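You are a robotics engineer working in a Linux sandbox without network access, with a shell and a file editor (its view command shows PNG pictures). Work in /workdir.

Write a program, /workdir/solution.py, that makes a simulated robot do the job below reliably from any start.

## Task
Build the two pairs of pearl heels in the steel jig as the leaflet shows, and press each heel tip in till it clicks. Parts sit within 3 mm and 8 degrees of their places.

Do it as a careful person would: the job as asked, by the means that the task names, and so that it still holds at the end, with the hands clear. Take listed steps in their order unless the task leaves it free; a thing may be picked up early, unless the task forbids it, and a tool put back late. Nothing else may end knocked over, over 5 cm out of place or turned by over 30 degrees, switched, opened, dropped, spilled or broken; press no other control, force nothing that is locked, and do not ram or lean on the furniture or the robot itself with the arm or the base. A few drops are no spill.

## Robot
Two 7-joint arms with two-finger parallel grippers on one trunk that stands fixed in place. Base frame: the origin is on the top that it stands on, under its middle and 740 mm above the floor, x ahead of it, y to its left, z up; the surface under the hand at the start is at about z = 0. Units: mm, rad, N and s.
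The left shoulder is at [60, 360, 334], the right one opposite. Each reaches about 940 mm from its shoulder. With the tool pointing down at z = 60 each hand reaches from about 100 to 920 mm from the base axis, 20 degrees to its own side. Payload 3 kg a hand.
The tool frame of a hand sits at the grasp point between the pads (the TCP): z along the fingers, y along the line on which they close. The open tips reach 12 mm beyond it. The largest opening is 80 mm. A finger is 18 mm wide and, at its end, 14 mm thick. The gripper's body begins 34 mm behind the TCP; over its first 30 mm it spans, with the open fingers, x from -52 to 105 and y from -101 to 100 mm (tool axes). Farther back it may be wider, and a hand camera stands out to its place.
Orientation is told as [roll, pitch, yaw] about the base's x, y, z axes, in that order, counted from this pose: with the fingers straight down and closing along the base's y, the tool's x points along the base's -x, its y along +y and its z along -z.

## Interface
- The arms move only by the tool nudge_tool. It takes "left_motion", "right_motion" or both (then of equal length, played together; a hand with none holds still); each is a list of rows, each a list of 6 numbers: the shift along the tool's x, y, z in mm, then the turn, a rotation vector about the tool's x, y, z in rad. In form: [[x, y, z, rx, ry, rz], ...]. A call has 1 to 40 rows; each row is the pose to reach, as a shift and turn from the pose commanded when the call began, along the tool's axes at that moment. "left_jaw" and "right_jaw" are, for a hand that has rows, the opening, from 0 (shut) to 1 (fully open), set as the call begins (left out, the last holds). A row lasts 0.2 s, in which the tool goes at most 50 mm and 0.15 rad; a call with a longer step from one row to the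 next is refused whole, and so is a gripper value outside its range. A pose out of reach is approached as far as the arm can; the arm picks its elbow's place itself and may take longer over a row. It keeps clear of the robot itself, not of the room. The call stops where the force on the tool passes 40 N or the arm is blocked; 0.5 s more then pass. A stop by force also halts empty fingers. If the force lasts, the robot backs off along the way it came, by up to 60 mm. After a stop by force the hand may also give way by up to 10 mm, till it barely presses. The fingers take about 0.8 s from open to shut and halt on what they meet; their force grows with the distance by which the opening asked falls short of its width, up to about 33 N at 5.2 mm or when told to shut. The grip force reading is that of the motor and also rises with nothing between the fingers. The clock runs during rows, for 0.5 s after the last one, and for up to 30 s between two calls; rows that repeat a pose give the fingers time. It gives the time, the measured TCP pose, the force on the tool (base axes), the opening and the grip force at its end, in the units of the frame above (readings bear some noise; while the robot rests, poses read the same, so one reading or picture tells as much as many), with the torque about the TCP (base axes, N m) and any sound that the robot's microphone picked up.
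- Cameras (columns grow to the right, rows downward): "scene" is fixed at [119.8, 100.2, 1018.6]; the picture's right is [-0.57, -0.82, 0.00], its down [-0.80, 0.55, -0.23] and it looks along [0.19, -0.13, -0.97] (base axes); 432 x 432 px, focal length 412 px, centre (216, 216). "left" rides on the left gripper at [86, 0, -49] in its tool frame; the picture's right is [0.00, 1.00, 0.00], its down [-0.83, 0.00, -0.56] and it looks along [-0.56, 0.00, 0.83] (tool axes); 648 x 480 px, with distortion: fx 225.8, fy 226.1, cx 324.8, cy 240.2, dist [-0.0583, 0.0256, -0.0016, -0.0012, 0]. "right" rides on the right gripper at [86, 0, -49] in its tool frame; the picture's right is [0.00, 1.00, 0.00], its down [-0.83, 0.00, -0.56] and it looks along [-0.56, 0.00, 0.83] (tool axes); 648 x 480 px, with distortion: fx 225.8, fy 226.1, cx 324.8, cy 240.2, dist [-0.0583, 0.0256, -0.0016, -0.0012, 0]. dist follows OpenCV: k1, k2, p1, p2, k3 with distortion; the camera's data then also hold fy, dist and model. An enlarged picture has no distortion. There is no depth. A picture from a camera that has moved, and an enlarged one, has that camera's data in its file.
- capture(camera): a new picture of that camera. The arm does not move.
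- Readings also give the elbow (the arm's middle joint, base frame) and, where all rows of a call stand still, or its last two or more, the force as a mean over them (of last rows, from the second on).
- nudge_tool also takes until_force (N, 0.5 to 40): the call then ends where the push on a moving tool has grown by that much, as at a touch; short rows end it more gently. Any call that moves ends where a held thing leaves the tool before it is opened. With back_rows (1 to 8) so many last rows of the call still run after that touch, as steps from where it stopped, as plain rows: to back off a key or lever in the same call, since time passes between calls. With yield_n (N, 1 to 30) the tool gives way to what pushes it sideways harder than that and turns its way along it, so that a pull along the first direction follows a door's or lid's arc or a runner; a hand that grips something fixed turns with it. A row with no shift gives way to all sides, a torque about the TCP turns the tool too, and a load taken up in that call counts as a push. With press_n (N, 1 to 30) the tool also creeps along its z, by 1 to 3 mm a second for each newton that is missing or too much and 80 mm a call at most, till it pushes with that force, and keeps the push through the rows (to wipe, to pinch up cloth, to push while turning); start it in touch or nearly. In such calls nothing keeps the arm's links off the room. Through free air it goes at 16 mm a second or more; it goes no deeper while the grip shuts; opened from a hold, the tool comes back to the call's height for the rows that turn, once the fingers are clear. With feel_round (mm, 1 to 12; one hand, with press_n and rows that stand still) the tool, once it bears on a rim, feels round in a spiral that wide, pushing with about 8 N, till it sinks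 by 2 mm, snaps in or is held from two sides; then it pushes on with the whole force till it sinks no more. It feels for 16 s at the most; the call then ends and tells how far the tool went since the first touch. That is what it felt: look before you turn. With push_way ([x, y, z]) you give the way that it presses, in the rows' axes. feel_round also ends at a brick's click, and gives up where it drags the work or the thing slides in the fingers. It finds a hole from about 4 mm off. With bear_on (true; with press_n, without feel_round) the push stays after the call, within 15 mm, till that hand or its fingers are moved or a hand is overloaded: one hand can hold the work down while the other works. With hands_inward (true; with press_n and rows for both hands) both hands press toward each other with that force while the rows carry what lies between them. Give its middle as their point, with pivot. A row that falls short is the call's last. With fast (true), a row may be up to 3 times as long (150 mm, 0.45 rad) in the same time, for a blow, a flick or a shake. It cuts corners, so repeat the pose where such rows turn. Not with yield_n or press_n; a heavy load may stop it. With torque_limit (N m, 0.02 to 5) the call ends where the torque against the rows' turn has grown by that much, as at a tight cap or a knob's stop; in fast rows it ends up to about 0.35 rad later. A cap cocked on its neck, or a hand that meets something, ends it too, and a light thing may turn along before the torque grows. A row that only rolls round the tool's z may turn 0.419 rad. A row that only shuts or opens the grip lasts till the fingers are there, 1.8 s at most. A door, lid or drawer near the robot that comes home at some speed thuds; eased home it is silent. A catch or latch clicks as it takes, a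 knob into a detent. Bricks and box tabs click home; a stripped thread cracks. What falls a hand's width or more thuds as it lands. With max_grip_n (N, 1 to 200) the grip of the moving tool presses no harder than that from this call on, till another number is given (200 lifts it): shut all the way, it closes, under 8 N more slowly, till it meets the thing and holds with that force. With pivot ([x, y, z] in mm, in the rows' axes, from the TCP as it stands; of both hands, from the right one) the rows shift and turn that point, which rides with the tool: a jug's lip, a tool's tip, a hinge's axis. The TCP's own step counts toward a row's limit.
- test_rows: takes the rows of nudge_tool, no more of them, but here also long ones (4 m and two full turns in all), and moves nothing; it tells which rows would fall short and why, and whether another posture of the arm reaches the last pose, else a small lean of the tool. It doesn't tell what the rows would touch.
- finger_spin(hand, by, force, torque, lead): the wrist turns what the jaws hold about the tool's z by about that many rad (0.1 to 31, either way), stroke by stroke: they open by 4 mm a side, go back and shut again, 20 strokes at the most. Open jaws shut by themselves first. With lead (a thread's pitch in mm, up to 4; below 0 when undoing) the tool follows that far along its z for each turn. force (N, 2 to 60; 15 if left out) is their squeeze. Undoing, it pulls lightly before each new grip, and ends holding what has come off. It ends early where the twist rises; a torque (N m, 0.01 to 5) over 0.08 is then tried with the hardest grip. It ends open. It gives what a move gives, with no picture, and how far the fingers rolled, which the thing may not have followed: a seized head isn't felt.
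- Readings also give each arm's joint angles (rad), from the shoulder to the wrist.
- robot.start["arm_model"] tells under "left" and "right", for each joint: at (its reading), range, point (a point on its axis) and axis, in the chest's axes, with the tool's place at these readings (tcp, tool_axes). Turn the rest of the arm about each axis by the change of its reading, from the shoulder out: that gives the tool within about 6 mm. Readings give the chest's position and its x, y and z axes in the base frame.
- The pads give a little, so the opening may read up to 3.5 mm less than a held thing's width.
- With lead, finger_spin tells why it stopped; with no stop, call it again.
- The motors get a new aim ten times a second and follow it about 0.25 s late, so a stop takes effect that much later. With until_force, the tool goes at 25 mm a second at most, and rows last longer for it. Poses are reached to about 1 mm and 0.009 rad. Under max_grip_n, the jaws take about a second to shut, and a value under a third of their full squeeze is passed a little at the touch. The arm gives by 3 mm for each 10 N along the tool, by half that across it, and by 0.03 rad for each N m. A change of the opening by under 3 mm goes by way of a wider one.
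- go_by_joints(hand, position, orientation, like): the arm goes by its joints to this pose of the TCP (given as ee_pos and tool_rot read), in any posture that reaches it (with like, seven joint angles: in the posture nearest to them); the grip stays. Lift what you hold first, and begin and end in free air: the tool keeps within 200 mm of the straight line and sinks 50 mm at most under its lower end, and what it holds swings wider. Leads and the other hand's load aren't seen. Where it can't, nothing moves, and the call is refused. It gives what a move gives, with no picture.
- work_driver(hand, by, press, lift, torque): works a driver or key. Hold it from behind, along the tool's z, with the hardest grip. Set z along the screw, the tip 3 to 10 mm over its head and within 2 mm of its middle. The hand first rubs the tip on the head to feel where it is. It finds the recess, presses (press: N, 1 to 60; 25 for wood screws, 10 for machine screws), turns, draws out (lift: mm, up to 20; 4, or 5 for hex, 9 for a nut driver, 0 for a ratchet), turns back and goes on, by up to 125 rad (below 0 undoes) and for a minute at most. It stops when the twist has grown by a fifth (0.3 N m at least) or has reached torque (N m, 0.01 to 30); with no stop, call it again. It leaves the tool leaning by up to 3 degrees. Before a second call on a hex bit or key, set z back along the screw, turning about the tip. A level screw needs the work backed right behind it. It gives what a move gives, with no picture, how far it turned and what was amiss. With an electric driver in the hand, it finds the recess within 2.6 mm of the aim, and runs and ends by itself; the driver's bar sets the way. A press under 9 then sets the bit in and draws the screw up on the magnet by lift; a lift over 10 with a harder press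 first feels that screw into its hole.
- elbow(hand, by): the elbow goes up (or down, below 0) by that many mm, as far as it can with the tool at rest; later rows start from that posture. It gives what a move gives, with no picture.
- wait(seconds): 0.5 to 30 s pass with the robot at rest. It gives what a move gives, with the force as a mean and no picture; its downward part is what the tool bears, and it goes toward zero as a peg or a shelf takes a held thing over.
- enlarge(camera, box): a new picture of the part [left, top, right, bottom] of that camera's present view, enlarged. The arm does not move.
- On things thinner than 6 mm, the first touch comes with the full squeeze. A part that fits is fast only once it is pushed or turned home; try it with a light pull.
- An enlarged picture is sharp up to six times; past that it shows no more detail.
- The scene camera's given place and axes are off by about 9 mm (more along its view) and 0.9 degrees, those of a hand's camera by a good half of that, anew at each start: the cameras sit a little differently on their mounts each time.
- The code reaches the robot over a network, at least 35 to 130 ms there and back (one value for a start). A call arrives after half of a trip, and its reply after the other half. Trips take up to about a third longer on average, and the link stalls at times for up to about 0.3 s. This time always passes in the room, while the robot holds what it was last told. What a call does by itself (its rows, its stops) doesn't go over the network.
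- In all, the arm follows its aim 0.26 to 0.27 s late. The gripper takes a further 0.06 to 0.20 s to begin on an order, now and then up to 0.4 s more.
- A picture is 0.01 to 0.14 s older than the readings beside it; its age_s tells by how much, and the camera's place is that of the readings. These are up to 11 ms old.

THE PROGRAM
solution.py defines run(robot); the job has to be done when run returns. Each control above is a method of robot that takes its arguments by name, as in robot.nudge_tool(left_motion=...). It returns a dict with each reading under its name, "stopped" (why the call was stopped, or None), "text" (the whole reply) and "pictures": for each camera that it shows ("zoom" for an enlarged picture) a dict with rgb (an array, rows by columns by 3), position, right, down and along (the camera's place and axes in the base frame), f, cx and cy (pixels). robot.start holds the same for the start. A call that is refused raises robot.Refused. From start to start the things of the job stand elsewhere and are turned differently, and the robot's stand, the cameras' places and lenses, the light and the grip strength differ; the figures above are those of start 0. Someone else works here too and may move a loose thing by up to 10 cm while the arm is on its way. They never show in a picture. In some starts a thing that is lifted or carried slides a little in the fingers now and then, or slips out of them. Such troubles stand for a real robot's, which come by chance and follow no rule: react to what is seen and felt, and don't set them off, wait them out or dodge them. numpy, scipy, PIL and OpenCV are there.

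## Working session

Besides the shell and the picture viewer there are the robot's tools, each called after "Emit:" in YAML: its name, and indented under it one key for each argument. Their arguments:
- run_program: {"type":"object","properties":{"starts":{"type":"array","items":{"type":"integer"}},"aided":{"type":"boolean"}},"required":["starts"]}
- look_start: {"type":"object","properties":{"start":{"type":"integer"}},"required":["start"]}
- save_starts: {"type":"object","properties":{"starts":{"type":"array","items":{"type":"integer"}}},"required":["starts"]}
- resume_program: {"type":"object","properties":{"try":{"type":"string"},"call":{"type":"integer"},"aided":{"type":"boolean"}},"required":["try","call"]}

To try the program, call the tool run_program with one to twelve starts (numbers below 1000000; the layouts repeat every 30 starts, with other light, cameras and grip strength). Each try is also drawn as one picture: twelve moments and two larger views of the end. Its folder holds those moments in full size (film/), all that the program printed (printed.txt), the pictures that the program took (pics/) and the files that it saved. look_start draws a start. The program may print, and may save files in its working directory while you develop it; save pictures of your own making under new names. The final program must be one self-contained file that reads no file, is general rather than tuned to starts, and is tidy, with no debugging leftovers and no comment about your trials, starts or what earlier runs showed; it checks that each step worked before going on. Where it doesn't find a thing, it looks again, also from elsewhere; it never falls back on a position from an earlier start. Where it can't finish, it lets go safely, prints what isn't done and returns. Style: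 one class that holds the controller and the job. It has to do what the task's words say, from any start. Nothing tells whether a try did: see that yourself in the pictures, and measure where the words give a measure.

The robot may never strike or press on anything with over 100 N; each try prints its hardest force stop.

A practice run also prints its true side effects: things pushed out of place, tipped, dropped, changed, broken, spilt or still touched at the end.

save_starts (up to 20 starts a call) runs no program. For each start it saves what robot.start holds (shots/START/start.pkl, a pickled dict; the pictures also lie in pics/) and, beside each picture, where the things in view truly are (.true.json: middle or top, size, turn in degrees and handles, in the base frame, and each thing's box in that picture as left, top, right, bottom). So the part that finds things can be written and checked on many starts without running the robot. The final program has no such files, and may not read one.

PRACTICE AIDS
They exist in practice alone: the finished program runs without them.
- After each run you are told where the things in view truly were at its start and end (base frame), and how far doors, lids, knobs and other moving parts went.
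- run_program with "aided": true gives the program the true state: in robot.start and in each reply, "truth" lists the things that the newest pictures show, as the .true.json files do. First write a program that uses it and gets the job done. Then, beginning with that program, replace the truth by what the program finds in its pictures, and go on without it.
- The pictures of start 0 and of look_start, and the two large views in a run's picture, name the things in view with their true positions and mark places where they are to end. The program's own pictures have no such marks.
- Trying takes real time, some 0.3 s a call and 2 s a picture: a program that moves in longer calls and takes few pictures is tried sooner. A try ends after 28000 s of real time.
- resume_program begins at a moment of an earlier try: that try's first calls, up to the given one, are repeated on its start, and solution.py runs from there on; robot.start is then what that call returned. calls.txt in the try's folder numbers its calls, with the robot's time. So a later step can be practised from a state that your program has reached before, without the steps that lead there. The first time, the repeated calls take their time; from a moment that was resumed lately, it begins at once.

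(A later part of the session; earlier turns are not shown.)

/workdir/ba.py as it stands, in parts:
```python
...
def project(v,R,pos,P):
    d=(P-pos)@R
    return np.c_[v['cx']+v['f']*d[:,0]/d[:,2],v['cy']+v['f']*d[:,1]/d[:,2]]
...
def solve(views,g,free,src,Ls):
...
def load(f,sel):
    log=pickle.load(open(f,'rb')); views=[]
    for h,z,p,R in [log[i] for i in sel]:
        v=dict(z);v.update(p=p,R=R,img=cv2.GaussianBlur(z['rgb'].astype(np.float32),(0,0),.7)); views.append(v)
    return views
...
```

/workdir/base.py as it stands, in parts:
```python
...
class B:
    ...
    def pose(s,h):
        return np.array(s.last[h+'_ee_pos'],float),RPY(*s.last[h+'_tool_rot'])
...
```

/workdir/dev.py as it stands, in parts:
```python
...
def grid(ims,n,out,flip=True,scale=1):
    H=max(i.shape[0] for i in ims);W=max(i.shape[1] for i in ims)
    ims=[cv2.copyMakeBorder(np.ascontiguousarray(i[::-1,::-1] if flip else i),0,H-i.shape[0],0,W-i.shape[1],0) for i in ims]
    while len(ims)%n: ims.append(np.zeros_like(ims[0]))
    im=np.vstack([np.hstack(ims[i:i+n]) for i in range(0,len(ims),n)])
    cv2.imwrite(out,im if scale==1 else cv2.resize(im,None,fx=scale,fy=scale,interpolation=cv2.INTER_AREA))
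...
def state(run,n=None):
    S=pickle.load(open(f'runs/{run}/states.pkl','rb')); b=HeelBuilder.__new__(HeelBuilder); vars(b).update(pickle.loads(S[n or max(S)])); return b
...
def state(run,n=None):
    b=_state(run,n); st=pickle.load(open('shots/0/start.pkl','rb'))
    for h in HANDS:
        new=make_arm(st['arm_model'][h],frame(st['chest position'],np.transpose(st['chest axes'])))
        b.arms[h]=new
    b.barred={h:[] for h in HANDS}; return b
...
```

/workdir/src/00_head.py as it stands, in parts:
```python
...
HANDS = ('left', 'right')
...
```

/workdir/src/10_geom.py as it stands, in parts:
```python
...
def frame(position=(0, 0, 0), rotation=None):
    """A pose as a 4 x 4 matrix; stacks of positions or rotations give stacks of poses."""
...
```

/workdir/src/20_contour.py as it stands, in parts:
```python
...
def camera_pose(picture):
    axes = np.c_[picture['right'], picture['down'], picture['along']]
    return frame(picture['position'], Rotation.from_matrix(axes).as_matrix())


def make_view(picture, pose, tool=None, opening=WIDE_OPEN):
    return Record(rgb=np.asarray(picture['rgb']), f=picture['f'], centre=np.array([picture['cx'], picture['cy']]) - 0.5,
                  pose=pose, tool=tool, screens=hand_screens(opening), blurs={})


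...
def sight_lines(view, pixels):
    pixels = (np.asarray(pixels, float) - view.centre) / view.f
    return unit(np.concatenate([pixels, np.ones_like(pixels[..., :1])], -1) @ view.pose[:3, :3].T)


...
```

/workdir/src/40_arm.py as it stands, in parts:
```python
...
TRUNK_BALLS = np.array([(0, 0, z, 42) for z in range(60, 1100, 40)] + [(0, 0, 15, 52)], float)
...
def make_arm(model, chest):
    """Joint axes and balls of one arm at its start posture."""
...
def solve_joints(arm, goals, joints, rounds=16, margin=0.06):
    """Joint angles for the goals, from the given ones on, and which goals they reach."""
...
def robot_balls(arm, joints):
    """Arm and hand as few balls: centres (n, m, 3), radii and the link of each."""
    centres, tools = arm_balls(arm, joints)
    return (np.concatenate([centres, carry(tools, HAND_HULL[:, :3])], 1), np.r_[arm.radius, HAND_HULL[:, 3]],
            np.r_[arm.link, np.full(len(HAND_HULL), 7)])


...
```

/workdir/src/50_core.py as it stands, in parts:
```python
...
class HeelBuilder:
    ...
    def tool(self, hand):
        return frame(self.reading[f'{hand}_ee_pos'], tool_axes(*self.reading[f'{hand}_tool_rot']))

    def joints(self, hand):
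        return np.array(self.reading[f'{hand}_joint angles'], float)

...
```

```bash
cd /workdir; sed -n '/def robot_gaps/,/def route/p' src/50_core.py; sed -n '/def hover/,/def choose_grasp/p' src/70_pick.py; ls w | tr '\n' ' '; grep -h "fall short" runs/*/log.txt | cut -c1-250 | sed 's/^[0-9]* //' | sort | uniq -c | sort -rn | head -12
```

```text
    def robot_gaps(self, hand, joints, other_joints=None):
        """For each posture, the smallest gap of the arm to itself, the trunk and the other arm."""
        other = HANDS[hand == 'left']
        centres, radii, links = robot_balls(self.arms[hand], joints)
        other_joints = self.joints(other) if other_joints is None else other_joints
        others, other_radii, _ = robot_balls(self.arms[other], other_joints)
        fixed, fixed_radii = np.vstack([others[0], TRUNK_BALLS[:, :3]]), np.r_[other_radii, TRUNK_BALLS[:, 3]]
        moving, outer, inner = links >= 2, links >= 6, links <= 2
        return np.minimum(ball_gaps(centres[:, moving], radii[moving], fixed, fixed_radii),
                          ball_gaps(centres[:, outer], radii[outer], centres[:, inner], radii[inner]))

    def hand_gaps(self, tools, opening):
        """For each tool pose, the smallest gap of the hand and its load to the room and to wherever parts may lie."""
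        balls = np.vstack([HAND_BALLS, finger_balls(opening)])
        if self.held:
            load = balls_of(self.held.kind)
            balls = np.vstack([balls, np.c_[carry(self.held.grip, load[:, :3]), load[:, 3]]])
        bench = box(self.jig, (-400, -540, 0), (200, 540, 70))
        return room_gaps(self.solids() + [bench], carry(tools, balls[:, :3]), balls[:, 3])

    def arm_gaps(self, hand, joints):
        arm = self.arms[hand]
        return room_gaps(self.solids(), arm_balls(arm, joints)[0][:, arm.link >= 3], arm.radius[arm.link >= 3])

    def postures(self, hand, tools, other_joints=None, lift=None):
        """The best joint angles for each tool pose, and their cost; it is infinite where none is clear.

        With `lift`, the angles are those of the pose shifted by it, and both poses have to be clear.
        """
        arm, count = self.arms[hand], len(tools)
        best, costs = np.zeros((count, 7)), np.full(count, np.inf)
        stages = [tools] if lift is None else [tools, shifted(tools, lift)]
        in_reach = np.linalg.norm(tools[:, :3, 3] - WRIST * tools[:, :3, 2] - arm.points[1], axis=1) < 800
        for swivel in (0.0, 0.8, -0.8):
            left = np.flatnonzero((costs > 0.4) & in_reach)
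            if not len(left):
                break
            joints, cost = joint_seeds(arm, tools[left], swivel), 0
            for stage in stages:
                joints, solved = solve_joints(arm, stage[left], joints)
                gaps = np.minimum(self.robot_gaps(hand, joints, other_joints), self.arm_gaps(hand, joints) - 15)
                effort = strain(arm, joints) + 6 * np.maximum(1 - gaps / 40, 0) ** 2
                cost = np.maximum(cost, np.where(solved & (gaps > LEAST_GAP), effort, np.inf))
            better = cost < costs[left]
            best[left[better]], costs[left[better]] = joints[better], cost[better]
        for pose in self.barred[hand]:
            alike = np.einsum('nij,ij->n', tools[:, :3, :3], pose[:3, :3]) > 1 + 2 * np.cos(0.4)
            near = np.linalg.norm(tools[:, :3, 3] - pose[:3, 3], axis=1) < 45
            costs[near] += np.where(alike[near], np.inf, 0.8)
        return best, costs

    def route(self, hand, goal):
    def hover(self, hand, plan):
        """Bring the tool over a planned pose, and make sure that the arm can go down to it."""
        near = abs(plan.joints - self.joints(hand)).max() < 0.35 and self.reaches(hand, [plan.hover])
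        arrived = self.glide(hand, plan.hover) is None if near else self.travel(hand, plan.joints, plan.hover)
        if not (arrived and self.reaches(hand, [plan.tool])):
            self.barred[hand].append(plan.tool)
            raise Setback(f'the {hand} hand does not get there that way')

    def choose_grasp(self, things, step):
C.pkl R.npy a.py b.py before_wrap.py blocks.pkl c.py d.py e1.py e2.py e3.py e4.py e5.py e6.py e7.py ed.py final_v1.py id.py lint.py med.py p.py pk.py plan.py probe.pkl res.py show.py spy.py strip.py t1.py t2.py t3.py t4.py t5.py t6.py       3 right hand would fall short: row 1 (row 1: the arm would meet the robot's body; short by 12.0 mm and 0.0 rad; another posture of the arm reaches the last pose)
      2 right hand would fall short: row 1 (row 1: the arm would meet the robot's body; short by 87.0 mm and 0.0 rad; another posture of the arm reaches the last pose)
      2 right hand would fall short: row 1 (row 1: the arm would meet the robot's body; short by 61.0 mm and 0.0 rad; no clear posture reaches the last pose from here; it does with the tool turned by [0.105, 0.227, 0.07] rad about the base axes)
      2 right hand would fall short: row 1 (row 1: the arm would meet the robot's body; short by 56.0 mm and 0.0 rad; no clear posture reaches the last pose from here; it does with the tool turned by [0.105, 0.227, 0.07] rad about the base axes)
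      2 right hand would fall short: row 1 (row 1: the arm would meet the robot's body; short by 14.0 mm and 0.0 rad; no clear posture reaches the last pose from here; it does with the tool turned by [0.262, -0.052, 0.0] rad about the base axes)
      2 left hand would fall short: row 1 (row 1: the arm would meet the robot's body; short by 38.0 mm and 0.0 rad; no clear posture reaches the last pose from here; it does with the tool turned by [-0.209, 0.087, 0.14] rad about the base axes)
      1 right hand would fall short: row 6 (row 6: the arm would meet the robot's body; short by 1.0 mm and 0.07 rad; another posture of the arm reaches the last pose)
      1 right hand would fall short: row 1 (row 1: the arm would meet the robot's body; short by 97.0 mm and 0.0 rad; no clear posture reaches the last pose from here; it does with the tool turned by [0.227, 0.087, -0.07] rad about the base axes)
      1 right hand would fall short: row 1 (row 1: the arm would meet the robot's body; short by 96.0 mm and 0.0 rad; no clear posture reaches the last pose from here; it does with the tool turned by [0.087, 0.192, -0.157] rad about the base axes)
      1 right hand would fall short: row 1 (row 1: the arm would meet the robot's body; short by 95.0 mm and 0.0 rad; another posture of the arm reaches the last pose)
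      1 right hand would fall short: row 1 (row 1: the arm would meet the robot's body; short by 90.0 mm and 0.0 rad; no clear posture reaches the last pose from here; it does with the tool turned by [0.454, 0.209, -0.14] rad about the base axes)
      1 right hand would fall short: row 1 (row 1: the arm would meet the robot's body; short by 9.0 mm and 0.0 rad; no clear posture reaches the last pose from here; it does with the tool turned by [-0.07, 0.175, 0.192] rad about the base axes)
```

```bash
cd /workdir; export OMP_NUM_THREADS=1 OPENBLAS_NUM_THREADS=1; cat > w/a.py <<'EOF'
from dev import *
b=state('029_start15',383)
h='left'; arm=b.arms[h]; J=b.joints(h); print(J, b.joints('right'), b.reading['left_elbow'], arm.low, arm.high)
def report(J,tag):
    c,r,l=robot_balls(arm,J[None]); c=c[0]
    o,orr,ol=robot_balls(b.arms['right'],b.joints('right')[None]); o=o[0]
    gt=np.linalg.norm(c[:,None]-TRUNK_BALLS[:,:3],axis=2)-r[:,None]-TRUNK_BALLS[:,3]
    go=np.linalg.norm(c[:,None]-o,axis=2)-r[:,None]-orr
    m=l>=2
    k=np.where(m,gt.min(1),999).argmin(); k2=np.where(m,go.min(1),999).argmin()
    print(tag,J,'trunk %.1f'%gt[k].min(),l[k],c[k],r[k],'other %.1f'%go[k2].min(),l[k2],c[k2],r[k2], 'link5 other %.1f'%go[l==5].min(), 'link5 trunk %.1f'%gt[l==5].min())
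T=b.tool(h)
for z in (149,125,90,62,40,16):
    t=T.copy(); t[2,3]=z
    J2,ok=solve_joints(arm,t[None],J[None],margin=0.0); report(J2[0],(z,ok))
report(np.array([1.091, 0.41, 0.438, 2.37, -0.252, -0.007, -0.164]),'planned')
EOF
./py w/a.py; sed -n '/"""Joint axes/,/link, centre/p' src/40_arm.py; ls runs/029_start15 runs/029_start15/pics | head -30
```

```text
[ 0.84  0.4   0.66  2.36 -0.47  0.08 -0.04] [ 0.   -1.1  -0.    2.3   0.    1.95  0.  ] [146.4, 191.1, 600.0] [-2.86 -1.73 -2.86  0.1  -2.86 -0.58 -3.65] [2.86 1.73 2.86 3.04 2.86 3.12 2.08]
(149, array([ True])) [ 0.84  0.4   0.66  2.36 -0.47  0.08 -0.04] trunk 19.7 6 [ 98.99 -59.82 299.64] 54.0 other 19.6 7 [  64.13 -166.58  266.89] 58.0 link5 other 123.0 link5 trunk 46.7
(125, array([ True])) [ 0.95  0.45  0.54  2.35 -0.52  0.02  0.  ] trunk 24.2 6 [102.38 -60.98 275.61] 54.0 other 13.2 7 [  92.96 -236.84  121.28] 15.0 link5 other 125.2 link5 trunk 45.1
(90, array([ True])) [ 1.08  0.52  0.38  2.32 -0.59 -0.05  0.06] trunk 29.9 6 [107.33 -62.93 240.68] 54.0 other 10.8 7 [  92.96 -236.84   86.28] 15.0 link5 other 131.7 link5 trunk 40.6
(62, array([ True])) [ 1.17  0.59  0.28  2.29 -0.65 -0.11  0.12] trunk 33.4 6 [111.74 -64.93 212.86] 54.0 other 10.1 7 [  44.25 -221.93  124.52] 30.0 link5 other 139.2 link5 trunk 37.6
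(40, array([ True])) [ 1.24  0.64  0.2   2.26 -0.67 -0.16  0.15] trunk 28.4 3 [ 75.25 106.3  545.66] 60.0 other 7.2 7 [  44.25 -221.93  102.52] 30.0 link5 other 147.8 link5 trunk 35.0
(16, array([ True])) [ 1.31  0.7   0.14  2.23 -0.66 -0.2   0.15] trunk 12.9 3 [ 67.88  91.78 527.37] 60.0 other 7.9 7 [  44.27 -221.94   78.57] 30.0 link5 other 141.8 link5 trunk 29.8
planned [ 1.09  0.41  0.44  2.37 -0.25 -0.01 -0.16] trunk 4.2 6 [ 81.12 -56.52 276.4 ] 54.0 other 13.6 7 [  92.58 -236.39  121.96] 15.0 link5 other 135.0 link5 trunk 20.1
    """Joint axes and balls of one arm at its start posture."""
    points, axes = carry(chest, np.array(model['point'])), unit(model['axis']) @ chest[:3, :3].T
    tool = chest @ frame(model['tcp'], Rotation.from_matrix(np.transpose(model['tool_axes'])).as_matrix())
    shoulder, elbow, wrist = points[1], points[3], points[5]
    upper, fore = unit(points[2] - shoulder), axes[4] * np.sign(axes[4] @ (wrist - elbow))
    balls = [(0, shoulder * (1, 1, 0) + (x, 0, z), r)
             for x, z, r in ((-2, 41, 101), (-60, 30, 95), (0, 95, 102), (0, 165, 68), (0, 220, 58), (0, 285, 62))]
    balls += [(1, shoulder + axes[1] * side, r) for side, r in ((-62, 70), (0, 80), (62, 70))]
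    balls += [(2, shoulder + upper * along, 68) for along in (70, 130, 190, 250)]
    balls += [(3, elbow + axes[3] * side, 60) for side in (-52, 52)]
    balls += [(5, wrist - fore * back + axes[5] * side, r) for back, side, r in (
        (340, 0, 60), (280, 0, 56), (225, 0, 54), (165, 45, 42), (110, 72, 36), (55, 80, 40), (0, 78, 52))]
    balls += [(6, wrist, 54), (6, (wrist + tool[:3, 3] - WRIST * tool[:3, 2]) / 2, 52)]
    link, centre, radius = (np.array(column) for column in zip(*balls))
runs/029_start15:
calls.txt
film
film.png
log.txt
pics
printed.txt
solution.py
states.pkl
views.pkl

runs/029_start15/pics:
000_left.json
000_left.png
000_right.json
000_right.png
000_scene.json
000_scene.png
006_zoom.json
006_zoom.png
009_zoom.json
009_zoom.png
011_zoom.json
011_zoom.png
013_zoom.json
013_zoom.png
016_zoom.json
016_zoom.png
019_zoom.json
019_zoom.png
```

```bash
cd /workdir; cat > solution.py <<'EOF'
import numpy as np
def run(robot):
    s = robot.start
    print({k: v for k, v in s.items() if k not in ('pictures', 'text', 'truth', 'arm_model')})
    robot.capture(camera='scene'); robot.capture(camera='right'); robot.capture(camera='left')
EOF
ls runs/029_start15/film; cat start0/pics/000_scene.json
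```

```text
00_0s.png
01_34s.png
02_77s.png
03_133s.png
04_189s.png
05_264s.png
06_363s.png
07_499s.png
08_647s.png
09_798s.png
10_934s.png
11_1040s.png
{"position": [119.8, 100.2, 1018.6], "right": [-0.5659, -0.8245, 0.0], "down": [-0.8028, 0.551, -0.2276], "along": [0.1877, -0.1288, -0.9737], "f": 411.5, "cx": 216.0, "cy": 216.0, "age_s": 0.045}
```

Emit:
resume_program:
  try: "029_start15"
  call: 379

```text
start 15: the program ran to its end; ended at 447 s after 3 calls; force stops 0; side effects: none; picture: runs/030_start15/film.png
truly, at the start (base frame, mm): keeper plate middle [466.0, 4.0, 25.0], turned -90.0 degrees; pink heel block middle [481.0, 289.0, 39.0], turned 120.0 degrees; gold crystal ring middle [46.0, -216.0, 4.0], turned 23.0 degrees; white pearl middle [267.0, 380.0, 22.0], turned 30.0 degrees; pink heel block middle [314.0, -365.0, 39.0], turned -141.0 degrees; gold crystal ring middle [130.0, 163.0, 4.0], turned -38.0 degrees; white pearl middle [107.0, 43.0, 15.0], turned 46.0 degrees; silver heel block middle [490.0, -249.0, 39.0], turned 175.0 degrees; silver crystal ring middle [187.0, 321.0, 13.0], turned 6.0 degrees; grey pearl middle [207.0, -284.0, 22.0], turned -166.0 degrees; silver heel block middle [436.0, 420.0, 39.0], turned -130.0 degrees; grey pearl middle [234.0, 172.0, 22.0], turned 93.0 degrees; heel tip middle [220.0, -172.0, 21.0], turned 59.0 degrees; heel tip middle [177.0, -266.0, 12.0], turned -61.0 degrees; heel tip middle [160.0, -127.0, 12.0], turned -95.0 degrees; heel tip middle [199.0, -15.0, 21.0], turned 87.0 degrees
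truly, at the end (base frame, mm): keeper plate middle [351.0, 3.0, 38.0], turned -90.0 degrees; pink heel block middle [354.0, 91.0, 49.0], turned -89.0 degrees; gold crystal ring middle [46.0, -216.0, 4.0], turned 23.0 degrees; white pearl middle [267.0, 380.0, 22.0], turned 30.0 degrees; pink heel block middle [353.0, 33.0, 49.0], turned -90.0 degrees; gold crystal ring middle [352.0, 90.0, 49.0], turned -49.0 degrees; silver heel block middle [353.0, -25.0, 49.0], turned -90.0 degrees; silver crystal ring middle [187.0, 321.0, 13.0], turned 6.0 degrees; grey pearl middle [207.0, -284.0, 22.0], turned -166.0 degrees; silver heel block middle [353.0, -83.0, 49.0], turned -90.0 degrees; silver crystal ring middle [438.0, -377.0, 13.0], turned -25.0 degrees; grey pearl middle [234.0, 172.0, 22.0], turned 93.0 degrees; heel tip middle [220.0, -172.0, 21.0], turned 59.0 degrees; heel tip middle [177.0, -266.0, 12.0], turned -61.0 degrees; heel tip middle [160.0, -127.0, 12.0], turned -95.0 degrees; heel tip middle [199.0, -15.0, 21.0], turned 87.0 degrees
{'stopped': None, 't': 446.5, 'left_ee_pos': [45.1, -218.2, 61.4], 'left_tool_rot': [0.0, -0.44, -1.916], 'left_contact_force': [0.6, 0.0, -0.5], 'left_moment': [0.0, -0.02, 0.0], 'left_width': 39.6, 'left_finger_force': 0.1, 'left_joint angles': [1.182, 0.586, 0.267, 2.285, -0.661, -0.12, 0.133], 'left_elbow': [131.6, 127.0, 549.4], 'right_ee_pos': [230.3, -359.9, 559.3], 'right_tool_rot': [0.005, 0.009, 0.002], 'right_contact_force': [0.5, -1.1, -0.2], 'right_moment': [0.01, 0.0, -0.01], 'right_width': 80.0, 'right_finger_force': 0.1, 'right_joint angles': [0.0, -1.1, -0.003, 2.3, 0.003, 1.95, 0.0], 'right_elbow': [-186.9, -360.2, 549.6], 'chest position': [-0.0, 0.0, 334.1], 'chest axes': [[1.0, 0.0, 0.0], [0.0, 1.0,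 0.0], [0.0, 0.0, 1.0]], '5.31 times; it has an f, cx and cy of its own': ''}
```

```bash
cd /workdir; cp w/final_v1.py solution.py; ls runs/030_start15/pics | tail; cat > w/a.py <<'EOF'
from dev import *
import json
b=state('029_start15',383); arm=b.arms['left']
J=np.array([1.182, 0.586, 0.267, 2.285, -0.661, -0.12, 0.133])
c,r,l=robot_balls(arm,J[None]); c=c[0]
for k in np.flatnonzero(l>=2): print(l[k],c[k],r[k],'%.1f'%(np.hypot(*c[k,:2])-r[k]-42))
ims=[]
for f in sorted(glob.glob('runs/030_start15/pics/*.png'))[-3:]:
    print(f); im=cv2.imread(f); im=cv2.resize(im,None,fx=720/im.shape[0],fy=720/im.shape[0],interpolation=cv2.INTER_CUBIC); ims.append(im)
cv2.imwrite('v/a.png',np.hstack([ims[0],ims[1]]))
EOF
./py w/a.py
```

```text
421_zoom.json
421_zoom.png
422_scene.json
422_scene.png
423_right.json
423_right.png
424_left.json
424_left.png
2 [ 74.77 324.17 392.32] 68.0 222.7
2 [ 87.35 293.46 442.3 ] 68.0 196.2
2 [ 99.93 262.75 492.29] 68.0 171.1
2 [112.5  232.04 542.28] 68.0 147.9
3 [ 80.57 120.24 560.92] 60.0 42.7
3 [182.06 137.11 545.73] 60.0 125.9
5 [143.68  37.89 534.68] 60.0 46.6
5 [138.18  19.75 477.75] 56.0 41.6
5 [133.14   3.13 425.57] 54.0 37.2
5 [167.77 -35.2  371.2 ] 42.0 87.4
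5 [186.81 -63.94 320.55] 36.0 119.5
5 [188.9  -84.15 268.82] 40.0 124.8
5 [182.08 -99.88 216.52] 52.0 113.7
6 [112.51 -64.89 212.09] 54.0 33.9
6 [  93.6  -100.05  230.68] 52.0 43.0
7 [ -24.13 -170.7   107.19] 26.0 104.4
7 [ 128.3  -225.57  107.24] 26.0 191.5
7 [  15.17 -182.58  111.73] 28.0 113.2
7 [  90.44 -209.68  111.75] 28.0 158.4
7 [  43.61 -221.67  124.52] 30.0 153.9
7 [  78.67 -124.33   81.34] 25.0 80.1
7 [  -3.68 -202.51   58.34] 15.0 145.5
7 [  92.29 -237.06   58.37] 15.0 197.4
7 [  63.61 -166.07  179.6 ] 58.0 77.8
7 [  75.13 -134.01  251.98] 64.0 47.6
runs/030_start15/pics/422_scene.png
runs/030_start15/pics/423_right.png
runs/030_start15/pics/424_left.png
```

View /workdir/v/a.png

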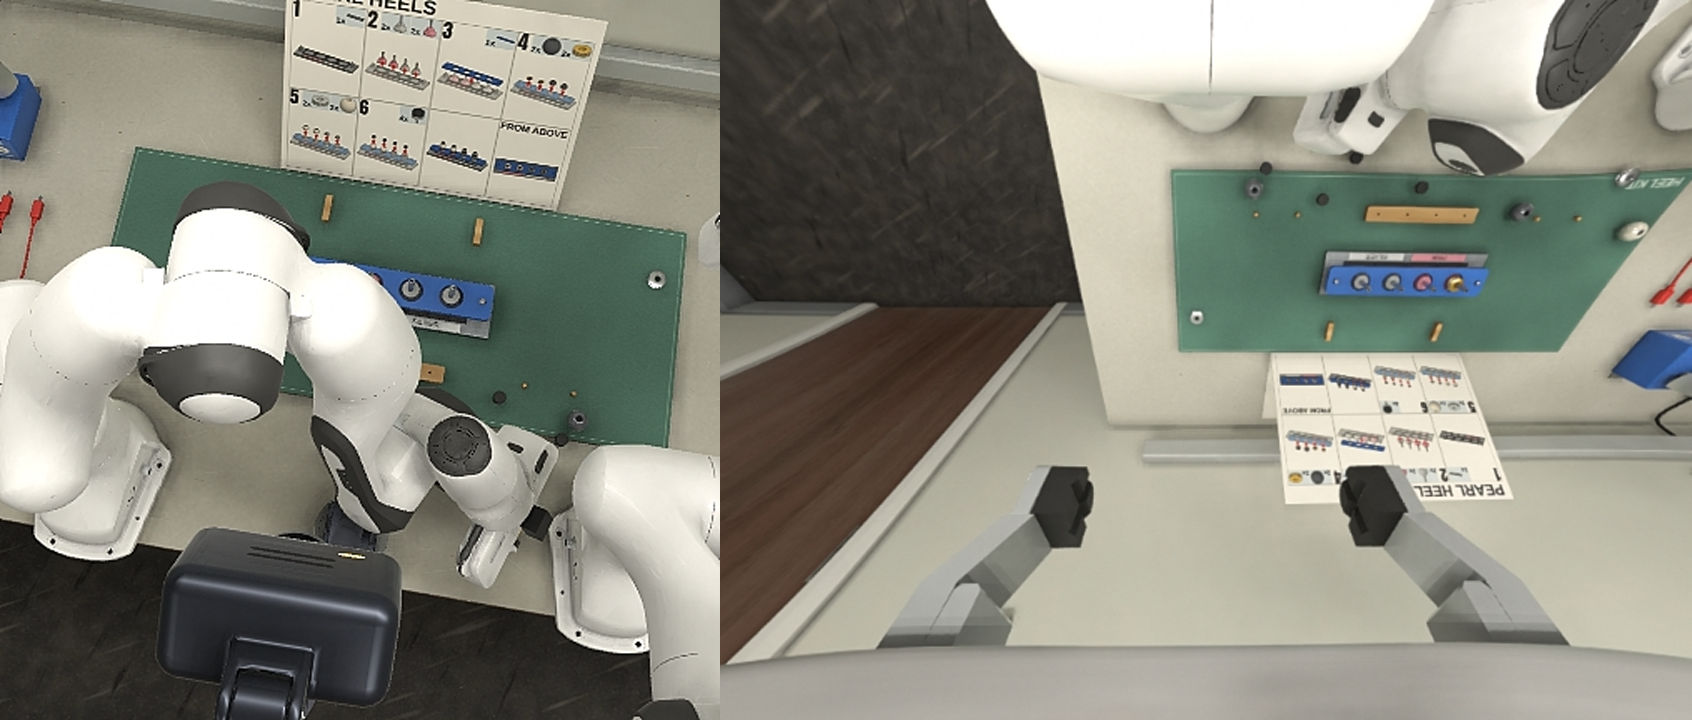

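```bash
cd /workdir; cat > w/a.py <<'EOF'
from dev import *
import json
b=state('029_start15',383); arm=b.arms['left']
J=np.array([1.182, 0.586, 0.267, 2.285, -0.661, -0.12, 0.133])
c,r,l=robot_balls(arm,J[None]); c=c[0]
ims=[]
for f in sorted(glob.glob('runs/030_start15/pics/*.png'))[-3:-1]:
    im=cv2.imread(f); S=800/im.shape[0]; j=json.load(open(f[:-3]+'json')); print(j)
    v=make_view({**j,'rgb':im},camera_pose(j))
    im=cv2.resize(im,None,fx=S,fy=S,interpolation=cv2.INTER_CUBIC)
    for cc,rr,ll in list(zip(c,r,l))+[(t[:3],t[3],0) for t in TRUNK_BALLS[:14]]:
        d=(cc-v.pose[:3,3])@v.pose[:3,2]
        if d>50 and ll in (0,3,5,6):
            p=project(v,cc)*S; cv2.circle(im,tuple(p.astype(int)),int(rr*v.f/d*S),{0:(0,255,255),3:(255,0,0),5:(0,0,255),6:(0,200,0)}[ll],1,cv2.LINE_AA)
    ims.append(im)
cv2.imwrite('v/a.png',np.hstack([ims[0],ims[1][:,300:]]))
EOF
./py w/a.py
```

```text
{'position': [-120.5, -32.7, 1372.5], 'right': [0.1825, -0.9832, 0.0], 'down': [-0.9463, -0.1756, -0.2716], 'along': [0.267, 0.0496, -0.9624], 'f': 593.5, 'cx': 216.0, 'cy': 216.0, 'age_s': 0.041}
{'position': [144.6, -360.3, 608.5], 'right': [-0.001, 1.0, 0.0053], 'down': [0.8317, -0.0021, 0.5553], 'along': [0.5553, 0.005, -0.8317], 'f': 225.8, 'cx': 324.8, 'cy': 240.2, 'fy': 226.1, 'dist': [-0.0583, 0.0256, -0.0016, -0.0012, 0], 'model': 'radial', 'age_s': 0.043}
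```

View /workdir/v/a.png

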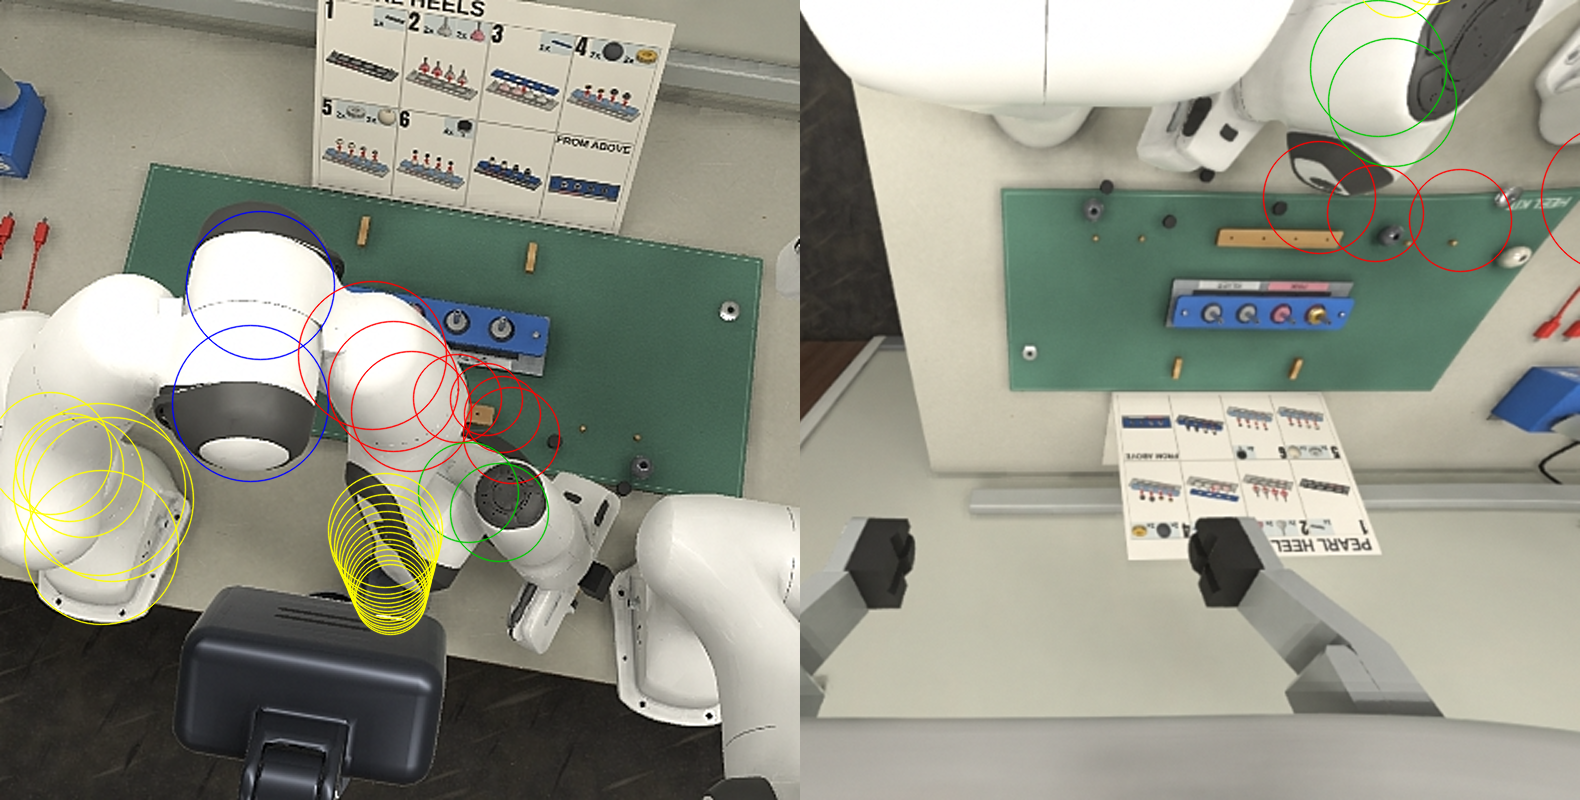

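```bash
cd /workdir; ls shots; cat > w/a.py <<'EOF'
from dev import *
ims=[]
for s in (0,5,11,15):
    st=pickle.load(open(f'shots/{s}/start.pkl','rb')); p=st['pictures']['scene']
    v=make_view(p,camera_pose(p)); im=p['rgb'][:,:,::-1]; S=760/im.shape[0]; im=cv2.resize(im,None,fx=S,fy=S,interpolation=cv2.INTER_CUBIC)
    for h in HANDS:
        arm=make_arm(st['arm_model'][h],frame(st['chest position'],np.transpose(st['chest axes'])))
        print(s,h,arm.axes[5],arm.axes[3],arm.at)
        c,r,l=robot_balls(arm,arm.at[None])
        for cc,rr,ll in zip(c[0],r,l):
            d=(cc-v.pose[:3,3])@v.pose[:3,2]
            if d>50 and ll in (3,5,6):
                q=project(v,cc)*S; cv2.circle(im,tuple(q.astype(int)),int(rr*v.f/d*S),{3:(255,0,0),5:(0,0,255),6:(0,200,0)}[ll],1,cv2.LINE_AA)
    ims.append(im)
grid(ims,2,'v/a.png',flip=False)
EOF
./py w/a.py
```

```text
0
1
10
11
12
13
14
15
16
17
18
19
2
3
4
5
6
7
8
9
0 left [0.17 0.99 0.  ] [0.17 0.99 0.  ] [ 0.09 -0.05  0.09  2.28  0.01  0.92  0.17]
0 right [-0.26  0.96  0.  ] [-0.27  0.96 -0.  ] [ 0.19 -0.02  0.08  2.23  0.    0.93  0.27]
5 left [0.27 0.96 0.  ] [0.27 0.96 0.01] [ 0.2  -0.11  0.08  2.17  0.01  1.08  0.27]
5 right [-0.37  0.93  0.  ] [-0.39  0.92 -0.04] [ 0.26 -0.26  0.15  2.33  0.04  1.08  0.38]
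11 left [0.61 0.79 0.  ] [ 0.6   0.8  -0.04] [ 0.57  0.48  0.08  1.44 -0.04  1.22  0.66]
11 right [1.   0.02 0.  ] [ 1.    0.02 -0.  ] [-1.56 -0.29  0.01  2.58  0.    0.84 -1.55]
15 left [0.22 0.98 0.  ] [0.24 0.97 0.03] [ 0.1  -0.18  0.14  2.47  0.03  0.84  0.22]
15 right [-0.34  0.94  0.  ] [-0.33  0.94  0.02] [ 0.27  0.3   0.07  1.7  -0.02  1.13  0.34]
```

View /workdir/v/a.png

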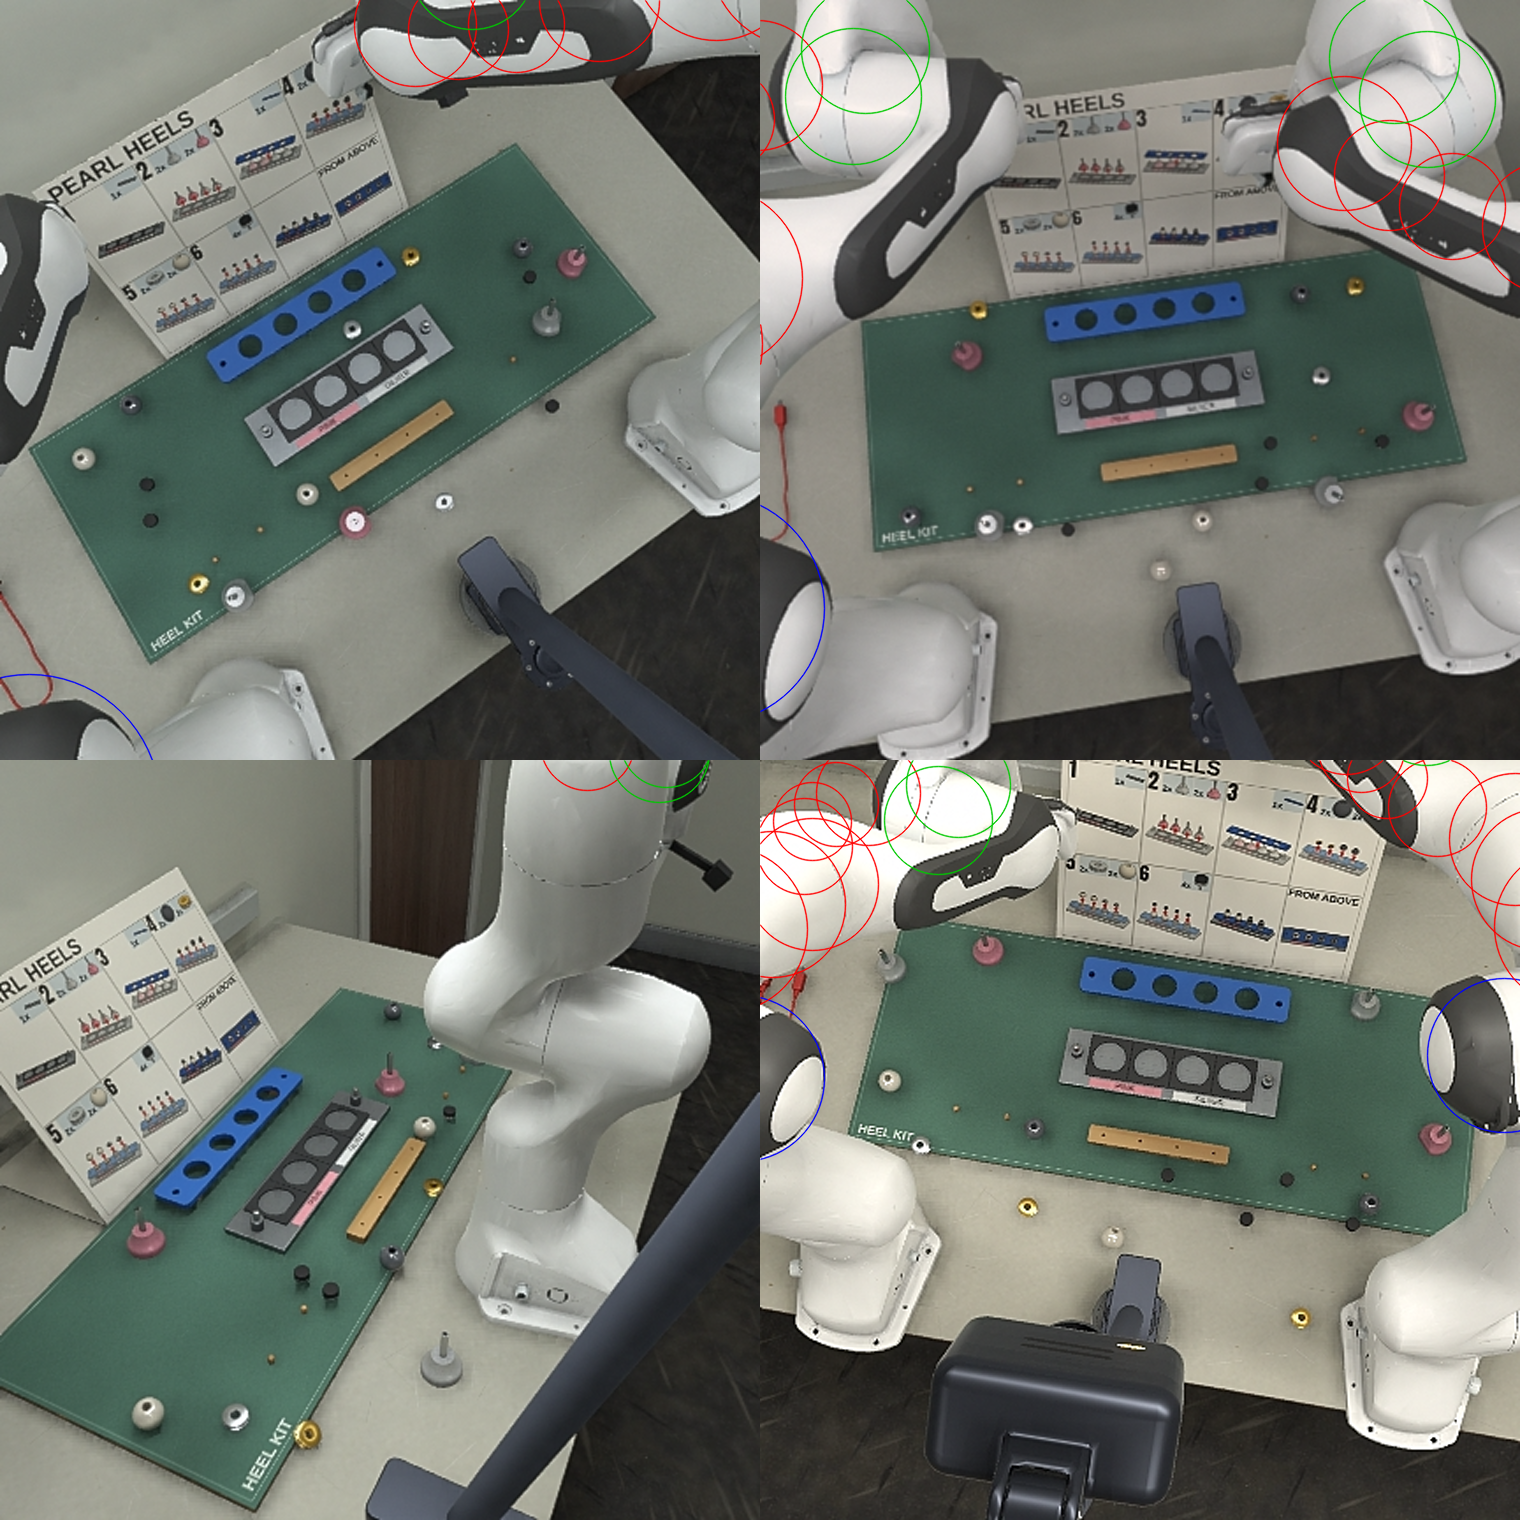

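```bash
cd /workdir; cat > w/a.py <<'EOF'
from dev import *
V={}
for s in range(20):
    st=pickle.load(open(f'shots/{s}/start.pkl','rb')); p=st['pictures']['scene']; V[s]=make_view(p,camera_pose(p))
S=760/432
def tri(obs):
    A=np.zeros((3,3));B=np.zeros(3)
    for s,px in obs.items():
        d=sight_lines(V[s],np.array(px)/S); P=np.eye(3)-np.outer(d,d); A+=P;B+=P@V[s].pose[:3,3]
    x=np.linalg.solve(A,B); print(x,[project(V[s],x)*S-np.array(px) for s,px in obs.items()])
tri({0:(457,555),5:(418,586),15:(362,497),11:(368,745)})
tri({0:(495,537),5:(458,583),15:(400,499),11:(375,698)})
tri({0:(457,555),5:(418,586),15:(362,497)})
tri({0:(495,537),5:(458,583),15:(400,499)})
ims=[]
for s,v in V.items():
    im=v.rgb[:,:,::-1]; Z=3; im=cv2.resize(im,None,fx=Z,fy=Z,interpolation=cv2.INTER_CUBIC)
    for z in (0,100,200,300,400,600,800):
        ring=np.c_[42*np.cos(np.arange(24)*np.pi/12),42*np.sin(np.arange(24)*np.pi/12),np.full(24,z)]
        cv2.polylines(im,[(project(v,ring)*Z).astype(np.int32)],True,(0,255,255),1,cv2.LINE_AA)
    c=(project(v,np.array([0,0,200.]))*Z).astype(int); im=cv2.copyMakeBorder(im,600,600,600,600,0)
    c=np.clip(c+600,190,np.array(im.shape[1::-1])-190); t=im[c[1]-190:c[1]+190,c[0]-190:c[0]+190].copy(); cv2.putText(t,str(s),(5,25),0,.8,(0,0,255),2); ims.append(t)
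grid(ims,5,'v/a.png',flip=False,scale=.85)
EOF
./py w/a.py
```

```text
[ 66.48  28.3  133.56] [array([-2.67, -3.82]), array([-3.72, -7.03]), array([-4.53,  6.9 ]), array([10.3 , -6.86])]
[ 67.41 -15.55 138.68] [array([-10.81,  -7.89]), array([ -7.42, -10.19]), array([-6.16, 10.17]), array([ 26.16, -14.35])]
[ 63.57  27.37 184.34] [array([ 4.11, -1.93]), array([-0.48, -4.39]), array([-5.1 ,  2.59])]
[ 60.65 -14.38 229.42] [array([ 4.09, -4.12]), array([ 0.32, -4.02]), array([-7.18,  3.49])]
```

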